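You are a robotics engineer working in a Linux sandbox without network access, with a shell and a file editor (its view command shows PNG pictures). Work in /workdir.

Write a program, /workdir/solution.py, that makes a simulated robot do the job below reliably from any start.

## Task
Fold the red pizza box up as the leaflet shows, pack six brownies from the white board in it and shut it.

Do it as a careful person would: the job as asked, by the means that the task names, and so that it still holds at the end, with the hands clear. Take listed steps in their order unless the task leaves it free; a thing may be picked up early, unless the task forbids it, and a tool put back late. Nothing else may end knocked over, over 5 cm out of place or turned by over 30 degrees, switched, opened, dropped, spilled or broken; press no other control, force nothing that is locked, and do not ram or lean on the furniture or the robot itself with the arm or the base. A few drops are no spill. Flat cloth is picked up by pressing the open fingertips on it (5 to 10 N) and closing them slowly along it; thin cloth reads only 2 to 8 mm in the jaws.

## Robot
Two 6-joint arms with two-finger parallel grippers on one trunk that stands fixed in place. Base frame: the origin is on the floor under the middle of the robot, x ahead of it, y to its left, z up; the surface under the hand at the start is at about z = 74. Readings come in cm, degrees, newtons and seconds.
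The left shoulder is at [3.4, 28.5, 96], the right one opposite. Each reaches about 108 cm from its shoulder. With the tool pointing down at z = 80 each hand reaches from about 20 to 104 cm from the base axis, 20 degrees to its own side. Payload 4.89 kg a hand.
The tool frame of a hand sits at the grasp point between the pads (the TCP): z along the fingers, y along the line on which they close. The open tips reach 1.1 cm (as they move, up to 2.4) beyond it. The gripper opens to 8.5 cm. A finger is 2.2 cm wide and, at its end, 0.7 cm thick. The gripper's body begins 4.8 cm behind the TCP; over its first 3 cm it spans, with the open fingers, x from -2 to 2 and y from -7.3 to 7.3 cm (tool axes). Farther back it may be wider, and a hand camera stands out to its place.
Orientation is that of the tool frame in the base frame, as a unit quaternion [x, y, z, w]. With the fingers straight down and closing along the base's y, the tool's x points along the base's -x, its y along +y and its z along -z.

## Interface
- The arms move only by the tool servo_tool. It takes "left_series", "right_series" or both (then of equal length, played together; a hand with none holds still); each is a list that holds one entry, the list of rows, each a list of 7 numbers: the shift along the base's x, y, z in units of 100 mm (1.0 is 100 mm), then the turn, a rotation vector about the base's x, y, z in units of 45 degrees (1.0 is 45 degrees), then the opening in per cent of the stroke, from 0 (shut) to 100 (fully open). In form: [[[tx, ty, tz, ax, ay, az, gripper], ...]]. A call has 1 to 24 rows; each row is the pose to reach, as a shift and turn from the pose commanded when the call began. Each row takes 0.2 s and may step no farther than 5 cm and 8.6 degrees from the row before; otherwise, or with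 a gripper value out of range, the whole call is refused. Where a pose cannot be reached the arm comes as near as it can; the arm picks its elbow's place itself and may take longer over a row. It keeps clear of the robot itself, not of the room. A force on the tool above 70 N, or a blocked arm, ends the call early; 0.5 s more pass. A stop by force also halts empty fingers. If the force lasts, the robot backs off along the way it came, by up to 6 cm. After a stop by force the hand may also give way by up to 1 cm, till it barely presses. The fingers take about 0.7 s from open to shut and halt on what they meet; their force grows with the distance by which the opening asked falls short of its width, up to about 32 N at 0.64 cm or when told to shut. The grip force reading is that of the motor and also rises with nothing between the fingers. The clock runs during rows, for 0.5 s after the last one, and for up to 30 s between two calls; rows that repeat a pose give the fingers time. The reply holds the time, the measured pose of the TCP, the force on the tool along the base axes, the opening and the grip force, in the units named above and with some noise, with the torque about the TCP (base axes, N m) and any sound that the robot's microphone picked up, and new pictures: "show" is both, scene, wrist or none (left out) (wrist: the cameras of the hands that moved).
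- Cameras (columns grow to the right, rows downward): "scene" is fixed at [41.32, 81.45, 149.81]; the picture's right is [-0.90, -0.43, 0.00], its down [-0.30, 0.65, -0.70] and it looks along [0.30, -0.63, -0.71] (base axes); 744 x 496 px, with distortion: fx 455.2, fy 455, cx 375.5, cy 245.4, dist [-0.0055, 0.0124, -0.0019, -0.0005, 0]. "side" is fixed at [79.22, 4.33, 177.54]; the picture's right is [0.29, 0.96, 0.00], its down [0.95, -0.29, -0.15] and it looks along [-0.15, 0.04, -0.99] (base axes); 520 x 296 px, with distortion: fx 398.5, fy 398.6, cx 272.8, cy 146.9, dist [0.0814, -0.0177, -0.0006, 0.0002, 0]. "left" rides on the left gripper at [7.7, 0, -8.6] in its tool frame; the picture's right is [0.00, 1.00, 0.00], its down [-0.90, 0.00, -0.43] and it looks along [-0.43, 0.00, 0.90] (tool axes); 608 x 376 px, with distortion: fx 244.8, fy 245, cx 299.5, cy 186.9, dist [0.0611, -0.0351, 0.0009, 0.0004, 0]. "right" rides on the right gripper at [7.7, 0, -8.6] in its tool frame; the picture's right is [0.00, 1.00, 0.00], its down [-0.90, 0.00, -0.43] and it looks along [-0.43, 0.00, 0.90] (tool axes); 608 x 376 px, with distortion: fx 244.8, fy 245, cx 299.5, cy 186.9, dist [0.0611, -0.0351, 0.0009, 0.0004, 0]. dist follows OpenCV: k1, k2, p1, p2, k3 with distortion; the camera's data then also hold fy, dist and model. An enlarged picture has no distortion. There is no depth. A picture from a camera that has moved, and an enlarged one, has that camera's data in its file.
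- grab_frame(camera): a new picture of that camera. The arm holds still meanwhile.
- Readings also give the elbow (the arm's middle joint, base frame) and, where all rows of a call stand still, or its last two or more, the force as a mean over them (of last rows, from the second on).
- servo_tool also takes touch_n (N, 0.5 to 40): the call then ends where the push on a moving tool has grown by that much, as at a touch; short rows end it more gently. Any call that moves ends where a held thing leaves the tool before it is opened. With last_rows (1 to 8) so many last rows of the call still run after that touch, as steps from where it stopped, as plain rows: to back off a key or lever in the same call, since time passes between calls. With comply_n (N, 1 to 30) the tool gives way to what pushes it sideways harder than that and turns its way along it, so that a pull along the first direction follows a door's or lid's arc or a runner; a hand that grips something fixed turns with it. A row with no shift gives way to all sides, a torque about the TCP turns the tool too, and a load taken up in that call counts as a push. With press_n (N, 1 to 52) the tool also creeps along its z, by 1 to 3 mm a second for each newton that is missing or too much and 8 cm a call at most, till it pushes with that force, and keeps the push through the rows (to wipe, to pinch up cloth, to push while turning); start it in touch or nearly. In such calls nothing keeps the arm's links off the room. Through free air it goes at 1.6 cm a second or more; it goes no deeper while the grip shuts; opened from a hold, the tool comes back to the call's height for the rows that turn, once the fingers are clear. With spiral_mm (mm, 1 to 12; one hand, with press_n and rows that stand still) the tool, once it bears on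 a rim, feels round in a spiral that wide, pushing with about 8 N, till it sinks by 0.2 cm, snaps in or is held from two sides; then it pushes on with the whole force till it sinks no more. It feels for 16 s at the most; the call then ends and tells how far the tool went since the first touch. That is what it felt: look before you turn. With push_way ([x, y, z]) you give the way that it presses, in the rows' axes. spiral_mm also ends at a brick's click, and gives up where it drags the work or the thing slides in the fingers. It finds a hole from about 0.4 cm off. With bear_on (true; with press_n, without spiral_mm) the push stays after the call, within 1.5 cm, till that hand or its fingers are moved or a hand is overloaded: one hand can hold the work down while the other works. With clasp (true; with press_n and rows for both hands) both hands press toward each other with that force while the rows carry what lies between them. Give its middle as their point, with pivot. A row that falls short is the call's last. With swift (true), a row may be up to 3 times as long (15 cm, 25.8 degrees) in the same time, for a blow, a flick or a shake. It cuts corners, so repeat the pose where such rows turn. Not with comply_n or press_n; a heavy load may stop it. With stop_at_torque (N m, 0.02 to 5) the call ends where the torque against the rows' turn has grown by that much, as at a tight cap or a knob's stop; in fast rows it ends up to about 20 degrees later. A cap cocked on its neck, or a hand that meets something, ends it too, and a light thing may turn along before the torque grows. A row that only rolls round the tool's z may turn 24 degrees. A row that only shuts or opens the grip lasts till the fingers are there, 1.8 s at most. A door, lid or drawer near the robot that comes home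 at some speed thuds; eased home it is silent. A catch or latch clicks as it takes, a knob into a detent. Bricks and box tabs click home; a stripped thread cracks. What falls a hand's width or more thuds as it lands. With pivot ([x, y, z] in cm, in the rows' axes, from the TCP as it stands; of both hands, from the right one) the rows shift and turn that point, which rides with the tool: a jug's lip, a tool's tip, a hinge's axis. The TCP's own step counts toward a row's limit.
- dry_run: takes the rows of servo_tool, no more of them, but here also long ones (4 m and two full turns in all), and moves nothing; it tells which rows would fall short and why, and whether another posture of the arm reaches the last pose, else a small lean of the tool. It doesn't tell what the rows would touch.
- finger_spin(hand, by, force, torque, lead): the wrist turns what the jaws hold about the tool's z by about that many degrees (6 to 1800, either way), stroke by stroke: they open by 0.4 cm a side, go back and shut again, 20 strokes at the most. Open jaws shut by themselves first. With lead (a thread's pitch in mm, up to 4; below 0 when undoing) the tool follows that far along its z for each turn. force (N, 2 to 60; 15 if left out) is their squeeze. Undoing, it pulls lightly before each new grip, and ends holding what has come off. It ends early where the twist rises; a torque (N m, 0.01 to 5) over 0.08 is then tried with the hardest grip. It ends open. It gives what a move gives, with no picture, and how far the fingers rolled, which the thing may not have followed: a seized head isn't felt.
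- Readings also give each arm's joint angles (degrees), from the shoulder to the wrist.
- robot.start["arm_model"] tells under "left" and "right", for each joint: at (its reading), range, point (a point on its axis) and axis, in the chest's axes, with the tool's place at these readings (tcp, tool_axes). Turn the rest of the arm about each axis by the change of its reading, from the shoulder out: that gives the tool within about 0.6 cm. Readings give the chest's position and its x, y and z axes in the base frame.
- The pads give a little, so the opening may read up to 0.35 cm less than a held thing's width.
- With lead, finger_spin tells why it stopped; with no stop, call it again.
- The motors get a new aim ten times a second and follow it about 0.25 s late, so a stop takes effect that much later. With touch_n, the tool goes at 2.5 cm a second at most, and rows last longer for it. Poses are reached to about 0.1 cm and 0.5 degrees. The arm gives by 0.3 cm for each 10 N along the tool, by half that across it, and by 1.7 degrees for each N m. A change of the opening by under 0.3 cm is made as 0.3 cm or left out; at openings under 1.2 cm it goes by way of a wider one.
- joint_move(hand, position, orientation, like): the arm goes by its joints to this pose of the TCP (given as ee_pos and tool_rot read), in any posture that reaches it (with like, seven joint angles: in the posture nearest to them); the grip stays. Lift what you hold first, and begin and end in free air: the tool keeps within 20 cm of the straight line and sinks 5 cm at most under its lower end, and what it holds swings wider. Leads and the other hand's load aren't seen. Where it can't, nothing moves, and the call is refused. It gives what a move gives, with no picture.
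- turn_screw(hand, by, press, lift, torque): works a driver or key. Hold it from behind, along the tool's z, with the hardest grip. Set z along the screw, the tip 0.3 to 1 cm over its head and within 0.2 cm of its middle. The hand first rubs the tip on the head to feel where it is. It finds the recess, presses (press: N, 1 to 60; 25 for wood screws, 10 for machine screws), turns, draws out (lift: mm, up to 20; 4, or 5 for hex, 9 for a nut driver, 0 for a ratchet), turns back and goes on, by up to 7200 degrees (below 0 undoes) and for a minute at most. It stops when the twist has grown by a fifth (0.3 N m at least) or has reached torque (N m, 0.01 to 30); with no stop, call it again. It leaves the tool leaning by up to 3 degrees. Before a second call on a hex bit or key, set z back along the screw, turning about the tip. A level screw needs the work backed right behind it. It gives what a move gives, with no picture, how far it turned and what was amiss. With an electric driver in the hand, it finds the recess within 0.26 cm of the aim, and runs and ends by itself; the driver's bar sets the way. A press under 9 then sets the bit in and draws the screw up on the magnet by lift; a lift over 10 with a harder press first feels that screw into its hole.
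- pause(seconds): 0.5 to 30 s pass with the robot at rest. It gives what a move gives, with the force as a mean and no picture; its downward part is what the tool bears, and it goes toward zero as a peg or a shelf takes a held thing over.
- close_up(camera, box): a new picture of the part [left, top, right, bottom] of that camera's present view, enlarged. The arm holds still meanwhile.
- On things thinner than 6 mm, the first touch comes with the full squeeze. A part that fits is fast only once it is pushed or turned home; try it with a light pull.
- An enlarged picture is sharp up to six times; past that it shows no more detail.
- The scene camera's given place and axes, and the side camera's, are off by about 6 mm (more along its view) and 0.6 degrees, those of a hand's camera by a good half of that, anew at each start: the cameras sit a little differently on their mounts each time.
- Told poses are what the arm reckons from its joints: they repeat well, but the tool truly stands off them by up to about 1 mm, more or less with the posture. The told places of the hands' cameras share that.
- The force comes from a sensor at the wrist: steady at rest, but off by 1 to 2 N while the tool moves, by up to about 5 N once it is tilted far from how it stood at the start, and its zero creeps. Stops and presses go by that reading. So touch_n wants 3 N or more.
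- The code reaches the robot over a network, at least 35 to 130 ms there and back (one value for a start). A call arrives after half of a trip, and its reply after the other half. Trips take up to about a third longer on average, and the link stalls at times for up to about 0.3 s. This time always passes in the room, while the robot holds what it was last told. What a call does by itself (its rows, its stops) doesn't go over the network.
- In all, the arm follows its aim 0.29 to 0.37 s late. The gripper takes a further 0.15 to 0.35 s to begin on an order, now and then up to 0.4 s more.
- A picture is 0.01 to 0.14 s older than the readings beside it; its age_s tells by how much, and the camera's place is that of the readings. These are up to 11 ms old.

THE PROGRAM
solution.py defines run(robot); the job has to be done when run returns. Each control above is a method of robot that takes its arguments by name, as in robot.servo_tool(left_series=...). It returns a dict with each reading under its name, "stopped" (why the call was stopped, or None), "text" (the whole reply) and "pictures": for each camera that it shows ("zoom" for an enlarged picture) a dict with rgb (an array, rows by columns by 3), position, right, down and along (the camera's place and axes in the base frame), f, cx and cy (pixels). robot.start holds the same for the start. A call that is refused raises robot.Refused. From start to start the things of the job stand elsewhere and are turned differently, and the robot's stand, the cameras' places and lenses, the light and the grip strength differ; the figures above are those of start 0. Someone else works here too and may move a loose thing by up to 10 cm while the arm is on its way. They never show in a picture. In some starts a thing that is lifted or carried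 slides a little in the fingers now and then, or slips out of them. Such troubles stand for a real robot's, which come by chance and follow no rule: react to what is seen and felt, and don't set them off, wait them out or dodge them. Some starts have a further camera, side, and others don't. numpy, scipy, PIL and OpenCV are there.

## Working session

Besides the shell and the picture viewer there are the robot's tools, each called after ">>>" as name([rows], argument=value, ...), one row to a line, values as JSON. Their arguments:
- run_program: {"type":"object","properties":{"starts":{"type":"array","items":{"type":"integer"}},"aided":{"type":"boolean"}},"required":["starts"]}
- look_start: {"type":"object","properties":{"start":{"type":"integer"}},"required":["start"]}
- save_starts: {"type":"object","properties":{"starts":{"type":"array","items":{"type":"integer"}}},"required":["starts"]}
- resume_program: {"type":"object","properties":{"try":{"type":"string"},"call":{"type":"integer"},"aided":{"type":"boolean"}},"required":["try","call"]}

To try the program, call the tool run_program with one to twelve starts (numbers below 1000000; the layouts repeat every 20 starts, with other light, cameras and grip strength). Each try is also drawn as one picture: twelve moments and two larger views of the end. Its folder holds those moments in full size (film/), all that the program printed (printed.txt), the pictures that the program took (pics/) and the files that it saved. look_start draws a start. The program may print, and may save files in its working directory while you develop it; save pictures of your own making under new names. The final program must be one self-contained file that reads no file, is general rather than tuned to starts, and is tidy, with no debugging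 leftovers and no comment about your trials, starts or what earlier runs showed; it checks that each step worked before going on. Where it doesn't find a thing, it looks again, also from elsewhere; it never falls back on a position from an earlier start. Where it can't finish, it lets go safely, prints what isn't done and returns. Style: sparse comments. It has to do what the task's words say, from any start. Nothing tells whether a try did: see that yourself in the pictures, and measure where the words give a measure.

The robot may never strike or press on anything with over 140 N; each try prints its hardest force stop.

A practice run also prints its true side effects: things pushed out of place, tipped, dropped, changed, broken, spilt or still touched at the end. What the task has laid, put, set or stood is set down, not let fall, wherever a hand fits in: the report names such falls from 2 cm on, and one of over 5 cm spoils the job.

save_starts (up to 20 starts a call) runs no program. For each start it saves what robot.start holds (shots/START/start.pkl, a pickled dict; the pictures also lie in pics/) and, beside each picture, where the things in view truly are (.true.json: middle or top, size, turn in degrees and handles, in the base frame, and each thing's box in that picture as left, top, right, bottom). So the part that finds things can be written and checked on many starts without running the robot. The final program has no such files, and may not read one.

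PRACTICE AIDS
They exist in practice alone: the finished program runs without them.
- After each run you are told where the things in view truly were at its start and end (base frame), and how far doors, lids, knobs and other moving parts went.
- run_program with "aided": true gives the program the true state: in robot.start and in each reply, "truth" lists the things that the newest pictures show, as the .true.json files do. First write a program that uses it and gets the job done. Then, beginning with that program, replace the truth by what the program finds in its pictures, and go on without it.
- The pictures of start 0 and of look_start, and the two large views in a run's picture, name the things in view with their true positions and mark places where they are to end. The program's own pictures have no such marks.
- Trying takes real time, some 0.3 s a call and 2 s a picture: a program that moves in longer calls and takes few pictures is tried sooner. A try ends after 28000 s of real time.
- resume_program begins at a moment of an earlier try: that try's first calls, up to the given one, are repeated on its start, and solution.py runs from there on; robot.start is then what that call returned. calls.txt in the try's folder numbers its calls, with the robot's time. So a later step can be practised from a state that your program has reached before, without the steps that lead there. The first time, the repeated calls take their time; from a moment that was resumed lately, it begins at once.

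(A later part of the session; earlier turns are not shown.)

View /tmp/a.png

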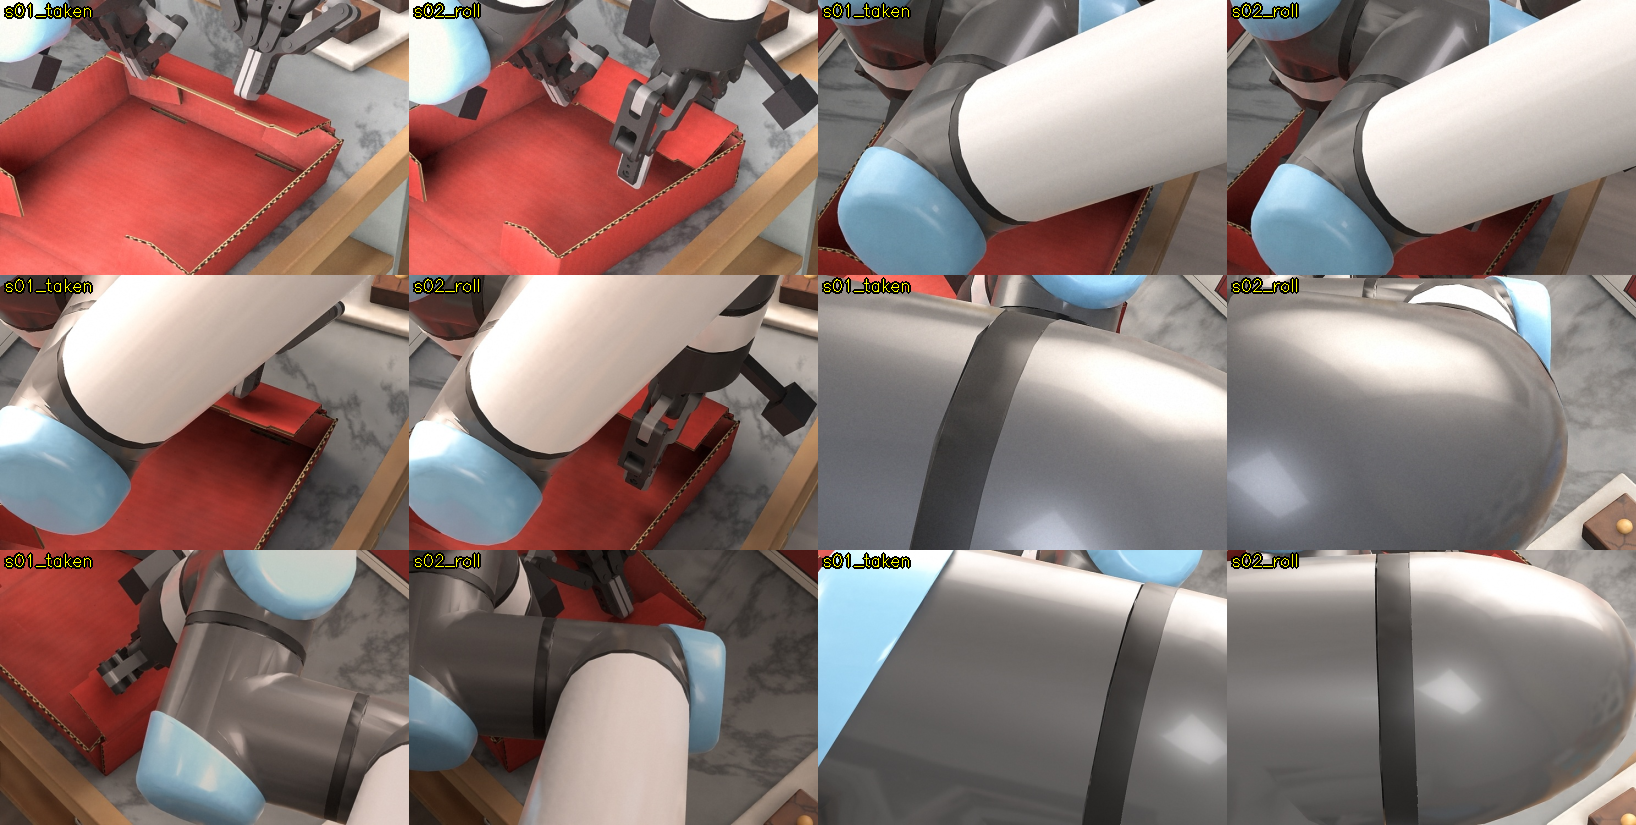

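```bash
cd /workdir && ls && wc -l src/*.py && cat b.sh && cat src/core.py
```

```text
__pycache__
b.sh
geo.py
mont.py
pics
poses.pkl
runs
shots
show.sh
solution.py
src
start0
v
  184 src/core.py
   63 src/dev.py
   31 src/e1.py
   25 src/e2.py
   25 src/e3.py
   35 src/e4.py
   38 src/e5.py
   31 src/e6.py
   31 src/e7.py
  764 src/fold.py
    1 src/m0.py
   69 src/m1.py
   13 src/m2.py
   18 src/p1.py
   68 src/rig0.py
  327 src/see.py
 1723 total
#!/bin/bash
cd /workdir; cat src/core.py $(ls src/see.py 2>/dev/null) src/fold.py $(ls src/fold2.py 2>/dev/null) src/dev.py src/$1.py > solution.py; python3 -m py_compile solution.py; date
import re
from collections import namedtuple

import cv2
import numpy as np
from scipy.spatial.transform import Rotation

X, Y, Z = np.eye(3)
HANDS = ('left', 'right')
STROKE = 8.5
PAD = 0.68          # thickness of a finger's end
CARD = 0.3


class Failed(Exception):
    pass


def turn(axis, degrees):
    axis = np.asarray(axis, float)
    return Rotation.from_rotvec(axis / np.linalg.norm(axis) * degrees, degrees=True)


def cosd(a):
    return np.cos(np.radians(a))


def sind(a):
    return np.sin(np.radians(a))


def upright(closing, toward=None, lean=0.0):
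    """Fingers down, closing along a level direction, the hand leaning toward another."""
    q = Rotation.from_matrix(np.column_stack([np.cross(closing, -Z), closing, -Z]))
    return turn(np.cross(Z, toward), lean) * q if lean else q


def tip_reach(opening):
    """How far the fingertips stand beyond the TCP."""
    return np.sqrt(5.7 ** 2 - (opening / 2 - 0.55) ** 2) - 3.28


def pose(point, q, opening=0.0, side=0.0):
    """The pose that puts the fingertips' end, `side` cm along the closing line, at a point."""
    return np.asarray(point) - q.apply([0, side, tip_reach(opening)]), q, opening


def steps(start, end, step=4.5, angle=8.2):
    (p0, q0, _), (p1, q1, opening) = start, end
    swing = (q1 * q0.inv()).as_rotvec(degrees=True)
    n = int(max(np.linalg.norm(p1 - p0) / step, np.linalg.norm(swing) / angle)) + 1
    return [(p0 + (p1 - p0) * k / n, Rotation.from_rotvec(swing * k / n, degrees=True) * q0, opening)
            for k in range(1, n + 1)]


class Arms:
    """Absolute poses (position, rotation, opening) on top of the robot's relative rows."""

    def __init__(self, robot):
        self.robot, self.reading = robot, robot.start
        self.aim = {h: (*self.unloaded(h), min(self.opening(h), STROKE)) for h in HANDS}
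        self.unsure = set(HANDS)
        self.carrying, self.clicks = False, 0

    def measured(self, hand):
        return (np.array(self.reading[hand + '_ee_pos'], float),
                Rotation.from_quat(self.reading[hand + '_tool_rot']))

    def unloaded(self, hand):
        """The pose that the arm is told: the measured one less what it gives under its load."""
        (p, q), force = self.measured(hand), self.force(hand)
        if np.linalg.norm(force) < 4:
            return p, q
        along = q.apply(Z)
        twist = Rotation.from_rotvec(-1.7 * np.array(self.reading[hand + '_torque']), degrees=True)
        return p - 0.015 * (force + (force @ along) * along), twist * q

    def opening(self, hand):
        return self.reading[hand + '_opening']

    def force(self, hand):
        return np.array(self.reading[hand + '_force'], float)

    def tip(self, hand, side=0.0):
        p, q = self.measured(hand)
        return p + q.apply([0, side, tip_reach(self.aim[hand][2])])

    def route(self, hand, poses, step=4.5):
        rows, last = [], self.aim[hand]
        for target in poses:
            rows += steps(last, target, step)
            last = target
        return rows

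    def play(self, paths, **options):
        """Runs rows for one hand or both; tells whether a touch ended them."""
        while paths:
            done, series, ends = min(24, max(map(len, paths.values()))), {}, {}
            for hand, rows in paths.items():
                part = [rows[min(k, len(rows) - 1)] for k in range(done)]
                p0, q0, _ = self.aim[hand]
                series[hand + '_series'] = [[
                    [*map(float, (p - p0) / 10), *map(float, (q * q0.inv()).as_rotvec(degrees=True) / 45),
                     float(np.clip(opening / STROKE * 100, 0, 100))] for p, q, opening in part]]
                ends[hand] = part[-1]
            self.reading = self.robot.servo_tool(**series, **options)
            self.clicks += sum(line.count('click') for line in self.reading['text'].splitlines() if 'heard' in line)
            stopped = self.reading['stopped']
            self.aim.update(ends)
            if stopped or 'press_n' in options:
                self.unsure.update(HANDS if stopped else ends)
            self.catch_up(ends)
            if stopped and 'left the tool' in stopped and not self.carrying:
                # empty fingers that slide off the card are reported like this too
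                row = re.search(r'row (\d+)', stopped)
                done = int(row.group(1)) - 1 if row else 0
            elif stopped and 'touch_n' in options and 'left the tool' not in stopped:
                return True
            elif stopped:
                raise Failed(stopped)
            if done >= max(map(len, paths.values())):
                break
            paths = {hand: self.route(hand, rows[min(done, len(rows) - 1):]) for hand, rows in paths.items()}
        return False

    def catch_up(self, moved):
        """Takes over where the arms are really told to be, after a stop, a press or a pose out of reach."""
        for hand in HANDS:
            free = np.linalg.norm(self.force(hand)) < 4
            short = hand in moved and free and np.linalg.norm(self.measured(hand)[0] - self.aim[hand][0]) > 0.45
            if short and hand not in self.unsure:
                self.wait(0.5)
                short = np.linalg.norm(self.measured(hand)[0] - self.aim[hand][0]) > 0.45
                note('SHORT' if short else 'late', hand, self.reading['time'], self.measured(hand)[0] - self.aim[hand][0], self.aim[hand][0])
            if short or hand in self.unsure:
                self.aim[hand] = (*self.unloaded(hand), self.aim[hand][2])
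            if free:
                self.unsure.discard(hand)

    def together(self, *stations):
        """Both hands go through these pairs of poses, in step."""
        paths, last = {hand: [] for hand in HANDS}, self.aim
        for station in stations:
            parts = {hand: steps(last[hand], station[hand]) for hand in HANDS}
            count = max(map(len, parts.values()))
            for hand in HANDS:
                paths[hand] += parts[hand] + parts[hand][-1:] * (count - len(parts[hand]))
            last = station
        self.play(paths)

    def grip(self, hand, opening):
        self.play({hand: [(*self.aim[hand][:2], opening)]})

    def press(self, hand, newtons, rows, **options):
        self.play({hand: [self.aim[hand]] * rows}, press_n=newtons, push_way=[0, 0, -1], **options)

    def move(self, hand, *poses, step=4.5, **options):
        return self.play({hand: self.route(hand, poses, step)}, **options)

    def shifted(self, hand, by):
        p, q, opening = self.aim[hand]
        return p + by, q, opening

    def wait(self, seconds):
        self.reading = self.robot.pause(seconds=seconds)


class Frame:
    """The box: origin under the middle of its floor, u across it, v toward the lid."""

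    def __init__(self, x, y, yaw, z):
        self.origin, self.yaw = np.array([x, y, z], float), yaw
        self.u, self.v = turn(Z, yaw).apply([X, Y])

    def at(self, u, v, z=0.0):
        return self.origin + u * self.u + v * self.v + z * Z

    def local(self, point):
        return (np.asarray(point) - self.origin) @ np.column_stack([self.u, self.v, Z])


    def apart(self, other):
        """How far the corners of the floor lie from those of another frame, at most."""
        return max(np.linalg.norm(self.at(u, v) - other.at(u, v)) for u in (-10, 10) for v in (-10, 10))
```

```bash
cd /workdir && sed -n 1,420p src/fold.py
```

```text
SHOULDER = {'left': np.array([6, 42, 96]), 'right': np.array([6, -42, 96])}
SIDES = {-1: 'near', 1: 'far'}
LEAN = 15
FINGER = np.array([(0, 0), (0, 0.65), (0.42, 0.65), (0.67, 1.1), (0.67, 3.7)])  # its back: out and up from the tip
LATCHED = {'front': 89.5, 'top': 92.5, 'inner': 87.0, 'near wall': 89.5, 'far wall': 89.5,
           'near front ear': 90.0, 'far front ear': 90.0}
SHUT = {'back': 90.0, 'lid': 91.0, 'near wing': 88.0, 'far wing': 88.0}
SLOTS = [(u, v) for v in (4.0, -2.9) for u in (5.4, 0.0, -5.4)]
SQUEEZE, WIDE = 4.1, 6.2

Spot = namedtuple('Spot', 'hand u v height yaw')  # where a hand looks from, in the box's frame
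OVER_BACK, OVER_FRONT = Spot('left', 0, 16, 22, -90), Spot('right', 0, -14, 18, 0)
OVER_LID, OVER_FLAP = Spot('left', 0, 31, 22, -90), Spot('left', 0, 32, 20, 0)
OVER_FLOOR, OVER_TOP = Spot('right', -2, -8, 18, 0), Spot('left', -2, 8, 24, 0)


def finger_on_flap(angle, length, radius, lean):
    """Where the tip's leading edge is (outward and up from the crease) when the finger backs a flap."""
    along, normal = np.array([cosd(angle), sind(angle)]), np.array([sind(angle), -cosd(angle)])
    shape = np.concatenate([np.linspace(a, b, 12) for a, b in zip(FINGER, FINGER[1:])])
    shape = shape[:, :1] * [-cosd(lean), sind(lean)] + shape[:, 1:] * [sind(lean), cosd(lean)]
    if angle > 150 + lean:
        shape = shape[:1]
    near = shape[radius + shape @ along <= length]
    tip = radius * along + (CARD / 2 - (near @ normal).min()) * normal
    return tip + max(0, 0.15 - tip[1]) * np.array([sind(lean) / cosd(lean), 1])


def most_lean(tip, toward, lean):
    """The lean, up to the wished one, at which the left wrist still keeps clear of its own arm."""
    while lean > -8 and np.hypot(*(tip + 29.5 * sind(lean) * toward - SHOULDER['left'])[:2]) < 27.4:
        lean -= 1
    return lean


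class Job:
    def __init__(self, robot):
        self.robot, self.arms = robot, Arms(robot)
        self.mounts = {hand: np.zeros(6) for hand in HANDS}
        self.box, self.angles, self.fixed = None, dict.fromkeys(CREASES, 0.0), {}
        self.edge = self.board = self.board_reach = self.holder = None
        self.overviews = []

    # Looking

    def view(self, hand):
        return View(hand, self.robot.grab_frame(camera=hand)['pictures'][hand], self.mounts[hand])

    def locate(self, view, *creases, share=0.55):
        """Updates the box's place and folds from a picture, these creases afresh; tells whether it could."""
        unknown = [name for crease in creases for name in family(crease)]
        springy = [name for name in CREASES if (self.angles[name] or name in creases) and name not in self.fixed]
        matches = []
        for box in (self.box, search(view, self.box, self.angles, 13, range(-36, 37, 4))):
            if matches and box.apart(matches[0].box) < 1.5:
                break
            angles = self.angles
            if creases:
                rough = fit([view], box, angles, [name for name in springy if name not in unknown], ignored=unknown)
                box, angles = rough.box, dict(rough.angles)
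                for crease in creases:
                    angles[crease] = scan(view, box, angles, crease)
            matches.append(fit([view], box, angles, springy, spans=(5, 3, 2) if creases else (14, 7, 3.5, 2)))
        best = max(matches, key=lambda match: match.agreeing)
        self.compare(view, best, creases)
        if best.agreeing < max(40, share * best.expected) or best.doubt > 0.5:
            return False
        self.box = best.box
        self.angles = {name: angle if angle > 3 else 0.0 for name, angle in best.angles.items()}
        return True

    def stance(self, spot):
        closing = turn(Z, self.box.yaw + spot.yaw).apply(Y)
        return pose(self.box.at(spot.u, spot.v, spot.height), upright(closing), STROKE)

    def look(self, spot, *creases):
        """Finds the box from this spot, or else from others near it."""
        away = 1 if spot.hand == 'left' else -1
        for du, dv, up in ((0, 0, 0), (-3, 4, 5), (3, 1, 9), (-6, 7, 12)):
            self.approach(spot.hand, self.stance(spot._replace(u=spot.u + du, v=spot.v + away * dv, height=spot.height + up)))
            view = self.view(spot.hand)
            if self.locate(view, *creases):
                return view
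        raise Failed('the box is not to be seen')

    def note_board(self, found):
        """Keeps the middle of the board and how far it reaches toward the box, going by its brownies."""
        found = [brownie for brownie in found if self.box.local(brownie.foot)[1] < -END_V]
        if len(found) >= 5:
            self.board = np.mean([brownie.foot for brownie in found], 0)
            self.board_reach = max(b.foot[1] + 4.5 * (abs(cosd(b.yaw)) + abs(sind(b.yaw))) for b in found)

    def survey(self):
        """Finds the blank and the board from high up."""
        arms, level = self.arms, TABLE + 34
        arms.together({hand: (np.append(p[:2], max(level, p[2])), q, opening) for hand, (p, q, opening) in arms.aim.items()})
        for dx, dy in ((0, 0), (10, -6), (-6, 8), (14, 8), (4, -14)):
            arms.together({hand: (np.array([44 + dx, y + dy, level]), upright(Y), STROKE) for hand, y in zip(HANDS, (28, -18))})
            left, right = map(self.view, HANDS)
            self.box = search(left, Frame(left.eye[0] + 20, left.eye[1], 0, TABLE), self.angles, 27, range(-60, 61, 4))
            if self.locate(left):
                self.note_board(brownies(right, right.eye + 20 * X, 32, TABLE + BOARD))
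                note('survey', self.board, self.board_reach)
                if self.board is not None:
                    self.overviews = [left, right]
                    return
        raise Failed('the flat box or the brownies are not to be seen')

    def calibrate(self):
        """Learns how the cameras sit on their mounts, and where the table ends, from three pairs of pictures."""
        pairs = [(Spot('left', -2, 14, 31, 0), Spot('right', -2, -26, 30, 0)),
                 (Spot('left', -2, 18, 25, -30), Spot('right', -2, -17, 23, 15)),
                 (Spot('left', -2, 22, 24, -80), Spot('right', -2, -14, 22, 80))]
        views = []
        for spots in pairs * 3:
            self.arms.together({spot.hand: self.stance(spot._replace(yaw=spot.yaw - self.box.yaw)) for spot in spots})
            before, pair = self.box, [self.view(hand) for hand in HANDS]
            if not self.locate(pair[0]):
                continue
            views = pair + (views if self.box.apart(before) < 1.6 else [])
            if len(views) >= 6:
                match = fit(views, self.box, self.angles, hands=HANDS, spans=(10, 5, 3, 2, 2))
                self.compare(pair[0], match, ())
                self.edge = table_edge(views + self.overviews)
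                note('edge', self.edge)
                if match.agreeing > 0.72 * match.expected and self.edge:
                    self.box, self.mounts = match.box, match.mounts
                    return
                views = pair
        raise Failed('the two cameras do not agree about the box and the table')

    # Holding and shifting the box

    def approach(self, hand, target, height=7):
        """Goes to a pose with the fingertips at least this high above the table on the way."""
        (p, q, opening), level = self.arms.aim[hand], TABLE + height + 2.4
        poses = [(np.append(p[:2], level), q, opening)] if p[2] < level - 0.5 else []
        if target[0][2] < level:
            poses.append((np.append(target[0][:2], level), *target[1:]))
        if poses or np.linalg.norm(target[0] - p) > 0.8 or (target[1] * q.inv()).magnitude() > 0.05 or opening != target[2]:
            self.arms.move(hand, *poses, target)

    def close_in(self, go, spot):
        """Brings a hand near the loose box, and again if the box was moved meanwhile."""
        for _ in range(4):
            before = self.box
            go()
            self.look(spot)
            if self.box.apart(before) < 1.2:
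                return
        raise Failed('the box does not stay in its place')

    def bear(self):
        """Lowers the holding hand onto the card and leaves it pressing there."""
        arms, (hand, newtons) = self.arms, self.holder
        if not arms.move(hand, arms.shifted(hand, -1.8 * Z), step=0.45, touch_n=5):
            raise Failed('no card under the holding hand')
        # pressing down, the arm stretches away from its shoulder; drawing it in a little undoes that
        stretch = (arms.aim[hand][0] - SHOULDER[hand]) * [1, 1, 0]
        stretch *= 0.012 * newtons / np.linalg.norm(stretch)
        rows = [arms.shifted(hand, -stretch * share) for share in (0.3, 0.6, 1, 1, 1, 1)]
        arms.play({hand: rows}, press_n=newtons, bear_on=True, push_way=[0, 0, -1])
        self.log('bear', hand)

    def hold(self, hand, v, newtons, lean, spot):
        """Pins the card to the table at a point of its middle line, while the other hand watches."""
        def above(height):
            away = self.box.v * (1 if hand == 'left' else -1)
            return pose(self.box.at(0, v, height + 0.9 * sind(lean)), upright(np.cross(away, Z), away, lean), 3.0)

        self.close_in(lambda: self.approach(hand, above(6.5)), spot)
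        self.arms.move(hand, above(6.5), above(1.2))
        self.holder = hand, newtons
        self.bear()
        self.look(spot)

    def lift_off(self, hand, height=7):
        """Lets go of any card and rises."""
        arms = self.arms
        if self.holder and self.holder[0] == hand:
            self.holder = None
        if arms.aim[hand][2] < 0.1 < arms.opening(hand):
            arms.grip(hand, 3.5)
        if arms.tip(hand)[2] < TABLE + height:
            arms.move(hand, arms.shifted(hand, (TABLE + height - arms.tip(hand)[2]) * Z), step=3)

    def drag(self, hand, goal):
        """Slides the box, which this hand holds by a wall, to another place."""
        arms, box = self.arms, self.box
        (p, q), swing = arms.measured(hand), turn(Z, goal.yaw - box.yaw)
        arms.move(hand, (p, q, 0.0), (goal.origin + swing.apply(p - box.origin), swing * q, 0.0), step=1.5)
        self.box = goal
        self.lift_off(hand)

    def shift_box(self, hand, goal, spot):
        """Takes the near wall in the left hand, or the front wall in the right, till the box stands at the goal."""
        for _ in range(3):
            box = self.box
            if box.apart(goal) < 1.8:
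                return
            if hand == 'left':
                lean = min(most_lean(place.at(-SIDE_U - 0.5, 4), -place.u, 10) for place in (box, goal))
                grip, q = box.at(-SIDE_U - 2.4 * sind(lean), 4, 2.4), upright(box.u, -box.u, lean)
            else:
                grip, q = box.at(0, -END_V + 0.3, 2.4), upright(box.v)
            self.approach(hand, pose(grip, q, 4.5))
            self.arms.move(hand, *[pose(grip, q, opening) for opening in (3, 1.5, 0, 0)])
            self.arms.grip(hand, 0)
            self.log('wall held', hand)
            if self.holder:
                self.lift_off(self.holder[0], 8)
            self.drag(hand, goal)
            self.look(spot)
        if self.box.apart(goal) > 4:
            raise Failed('the box cannot be slid to a free place')

    # Folding

    def fold(self, crease, enough, spot, work):
        """Works on a crease till the camera sees it folded far enough."""
        for attempt in range(4):
            try:
                if self.holder and self.arms.force(self.holder[0])[2] < 0.6 * self.holder[1]:
                    self.arms.move(self.holder[0], self.arms.shifted(self.holder[0], Z))
                    self.bear()
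                work(attempt)
            except Failed as trouble:
                print(f'{crease}: {trouble}')
                self.lift_off(spot.hand)
            self.look(spot, crease)
            if self.angles[crease] >= enough:
                return
        raise Failed(f'the crease "{crease}" would not fold')

    def lift_edge(self, hand, hinge, out, closing, length, push, lean):
        """Pushes on a flat flap's cut edge and carries it up by friction. Returns where the hinge is felt to be."""
        arms, side, angle, overhang = self.arms, -PAD * np.sign(closing @ out), 32, min(-3, lean)

        def finger(outward, up):
            return pose(hinge + outward * out + up * Z, upright(closing, out, overhang), side=side)

        self.approach(hand, finger(-1.6, 0.8))
        if not arms.move(hand, finger(-1.6, -0.5), step=0.25, touch_n=3):
            raise Failed('no card under the finger')
        # only a finger that rubs on the table catches the thin edge
        low, beside = arms.tip(hand, side)[2] - hinge[2] - CARD - 0.1, length + 0.9
        self.log('card', hand)
        arms.move(hand, finger(-1.6, 2.2), finger(beside, 2.2), finger(beside, 0.8), finger(beside, low + 0.3), finger(beside, low),
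                  *[finger(outward, low) for outward in np.linspace(beside, length - 0.2, 5)])
        self.log('table', hand)
        press = dict(press_n=push, push_way=[float(c) for c in -out])
        for _ in range(3):
            arms.play({hand: [arms.aim[hand]] * 4}, **press)
            self.log('edge', hand)
            if arms.force(hand) @ out > 0.8 * push or (arms.tip(hand, side) - hinge) @ out < length - 1.2:
                break
        if arms.force(hand) @ out < 0.6 * push:
            raise Failed('no edge to push on')
        start = arms.tip(hand, side) + arms.aim[hand][0] - arms.measured(hand)[0]
        rows = [pose(start + length * sind(a) * Z - out * length * (1 - cosd(a)),
                     upright(closing, out, np.interp(a, [0, 10, angle], [overhang, min(0, lean), lean])), side=side)
                for a in (1, 2.5, 4.5, 7, 10, 13, 16, 20, 24, 28, angle)]
        arms.play({hand: rows}, **press)
        self.log('risen', hand)
        tip = arms.tip(hand, side)
        height = min(tip[2] - hinge[2] + CARD / 2 * cosd(angle), length)
        felt = (tip - hinge) @ out - np.sqrt(length ** 2 - height ** 2)
        note('felt', felt, lean)
        if abs(felt) > 2.0 or arms.force(hand) @ out < 0.3 * push:
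            raise Failed('the edge slipped off the finger')
        return hinge + felt * out

    def crease(self, hand, hinge, out, closing, length, push, lean):
        """Carries a flat flap upright by its edge and lets it spring half way back. Returns the felt hinge."""
        hinge = self.lift_edge(hand, hinge, out, closing, length, push, lean)

        def on_edge(a, extra):
            r = length + extra
            point = hinge + (r * cosd(a) + CARD / 2 * sind(a) - 0.4) * out + (r * sind(a) - CARD / 2 * cosd(a)) * Z
            return pose(point, upright(closing, out, lean), side=-PAD * np.sign(closing @ out))

        self.arms.move(hand, *[on_edge(a, -0.25) for a in (42, 52, 62, 72, 82, 82)], on_edge(68, 0.6), on_edge(45, 1.3), on_edge(35, 2.0))
        return hinge

    def fold_flap(self, crease, hinge, out, closing, length, push, peak, seconds):
        """Bends a flap well past its mark with the back of a left finger, since it springs back."""
        arms, side = self.arms, -PAD * np.sign(closing @ out)
        lean = most_lean(hinge + (length + 0.9 + PAD) * out, out, LEAN)

        def finger(outward, up, lean):
            return pose(hinge + outward * out + up * Z, upright(closing, out, lean), side=side)

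        if self.angles[crease] < 22:
            hinge = self.crease('left', hinge, out, closing, length, push, lean)
        else:
            self.approach('left', finger(length + 0.9, 7, lean))
        angles = np.linspace(36, peak, int(peak / 10))
        leans = np.interp(angles, [50, 100, 135, 170], [lean, min(LEAN, lean + 8), min(LEAN, lean + 8), 2])
        arms.move('left', finger(length + 0.9, 0.6, lean),
                  *[finger(*finger_on_flap(a, length, length - 1.2, lean), lean) for a, lean in zip(angles, leans)])
        self.log('peak', 'left')
        arms.wait(seconds)
        arms.move('left', arms.shifted('left', (6.5 - arms.tip('left')[2] + hinge[2]) * Z), step=1.0)

    def fold_wall(self, sign):
        def work(_):
            box = self.box
            self.fold_flap(name, box.at(sign * SIDE_U, 1.0, CARD / 2), sign * box.u, box.u, WALL, 18, 133, 5)

        name = f'{SIDES[sign]} wall'
        self.fold(name, 66, OVER_BACK._replace(u=6 * sign), work)

    def bare_lid(self):
        """Nudges off the lid whatever hangs over it, so that it is not dragged along."""
        for _ in range(4):
            view = self.look(OVER_LID._replace(u=5))
            points, middle = hidden(view, self.box, self.angles), self.box.at(0, 27, CARD + 0.2)
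            note('hidden', len(points))
            if len(points) < 3:
                return
            way = (points.mean(0) - middle) * [1, 1, 0]
            way /= np.linalg.norm(way)
            reach, q = (points - middle) @ way, upright(np.cross(Z, way) * np.sign(way[0]))
            start, end = (pose(middle + r * way, q, 3.5) for r in (reach.min() - 4, reach.max() + 2.2))
            self.approach('left', start, 9)
            self.arms.move('left', end, step=1)
            self.log('nudged', 'left')
            self.arms.move('left', self.arms.shifted('left', 2 * Z - 3 * way))

    def work_place(self, gap):
        """Square to the table and near its edge, but not too near the robot, there is room for a hand on every side."""
        return Frame(max(self.edge + 13, 46.5), self.board_reach + gap, 0, TABLE)

    def fold_walls(self):
        self.hold('right', -3.5, 42, 30, OVER_BACK)
        self.bare_lid()
        self.fold_wall(-1)
        self.shift_box('left', self.work_place(25.2), OVER_BACK)
        if not self.holder:
            self.hold('right', -3.5, 42, 30, OVER_BACK)
        self.fold_wall(1)

    def fold_ear(self, su, sv, spot, peak, seconds, enough):
        """Sweeps the shut fingertips round the crease of the ear at this corner."""
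        def work(attempt):
            box, path = self.box, []
            lean = most_lean(box.at(su * 13.8, sv * 12.5), -box.u, 0)
            q = turn(box.v, -lean) * self.stance(spot)[1]
            for a in (-28, *np.linspace(0, peak + 4 * attempt, 11)):
                u = SIDE_U + np.interp(a, [0, 60], [1.0, 0.4]) - 3.8 * sind(a) + 1.45 * cosd(a)
                v = EAR_V + 3.8 * cosd(a) + 1.45 * sind(a)
                path.append(pose(box.at(su * u, sv * v, 2.4), q))
            self.approach(spot.hand, path[0])
            self.arms.move(spot.hand, *path[1:], *path[-1:] * (5 * seconds))
            self.log('ear', spot.hand)
            self.arms.move(spot.hand, path[-3], (path[-3][0] + 4.6 * Z, *path[-3][1:]))

        self.fold(f"{SIDES[su]} {'back' if sv > 0 else 'front'} ear", enough, spot, work)

    def fold_ears(self):
        for su in (1, -1):
            self.fold_ear(su, 1, OVER_BACK, 168, 3, 87)
        self.lift_off('right')
        self.approach('right', self.stance(OVER_FRONT))
        self.hold('left', 6.5, 36, 20, OVER_FRONT)
        for su in (1, -1):
            self.fold_ear(su, -1, OVER_FRONT, 140, 2, 64)

    def curl_inner_wall(self, _):
        box, length = self.box, 5.1
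        self.crease('right', box.at(0, -TOP_V - 0.3, CARD / 2), -box.v, box.v, length, 18, LEAN)
        self.angles['top'] = 6.0

    def lift_front_wall(self, _):
        """Pinches the curled inner wall and swings the front wall up by it."""
        arms, box, out = self.arms, self.box, -self.box.v
        hinge = box.at(0, -END_V, CARD / 2)

        def outer_finger(outward, up, opening):
            return pose(hinge + outward * out + up * Z, upright(box.v, out, LEAN), opening, -opening / 2)

        def pinching(wall, opening=0.0):
            inner = 75 + 0.28 * wall
            x, z = np.array([WALL, 0.65, 2.2]) @ [(cosd(a), sind(a)) for a in (wall, (wall + inner) / 2, inner)]
            return pose(hinge + x * out + (z - 0.3 * sind(wall)) * Z, upright(box.v, out, 90 - inner), opening)

        self.approach('right', outer_finger(10.8, 1.2, 6.0), 9)
        arms.move('right', outer_finger(8.5, 1.4, 6.0), outer_finger(7.2, 1.8, 4.5), outer_finger(6.5, 2.2, 2.5), pinching(0, 1.0), pinching(0))
        arms.grip('right', 0)
        self.log('pinched', 'right')
        arms.move('right', *map(pinching, np.linspace(0, 92, 13)))
        self.log('front up', 'right')
        p, q, opening = pinching(92, 3.0)
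        arms.move('right', *[(p, q, opening)] * 3, (p + 4 * Z, q, opening))

    def raise_front(self):
        self.fold('inner', 18, OVER_FRONT, self.curl_inner_wall)
        self.fold('front', 32, OVER_FRONT, self.lift_front_wall)

    def roll_inner_wall(self):
        """Rolls the inner wall over the ears, from hand to hand, and presses its tabs into the floor."""
        arms, box, out = self.arms, self.box, -self.box.v
        hinge = box.at(0, -END_V, CARD / 2)
        q = {'right': upright(-box.u, out, 30), 'left': upright(box.u, out, -30)}

        def finger(hand, u, outward, up):
            return pose(hinge + u * box.u + outward * out + up * Z, q[hand])

        def rolling(hand, a, radius, gap=0.0, eased=0.0):
            normal, width = np.array([cosd(a), sind(a)]), np.array([cosd(30), sind(30) * (1 if hand == 'left' else -1)])
            knee = np.array([eased - 0.65 * sind(a / 2), WALL + 0.65 * cosd(a / 2)])
            point = knee + radius * np.array([-sind(a), cosd(a)]) + (CARD / 2 + gap + 1.1 * abs(width @ normal)) * normal
            return finger(hand, 5 if hand == 'left' else -3.5, *point)

        def astride(opening, outward, up=2.4):
            return pose(hinge - 5 * box.u + outward * out + up * Z, upright(box.v, -box.u, 12), opening, -opening / 2)

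        slopes = np.cumsum([self.angles[name] for name in ('front', 'top', 'inner')])
        reach, height = np.array([WALL, 0.65, INNER]) @ np.column_stack([cosd(slopes), sind(slopes)])
```

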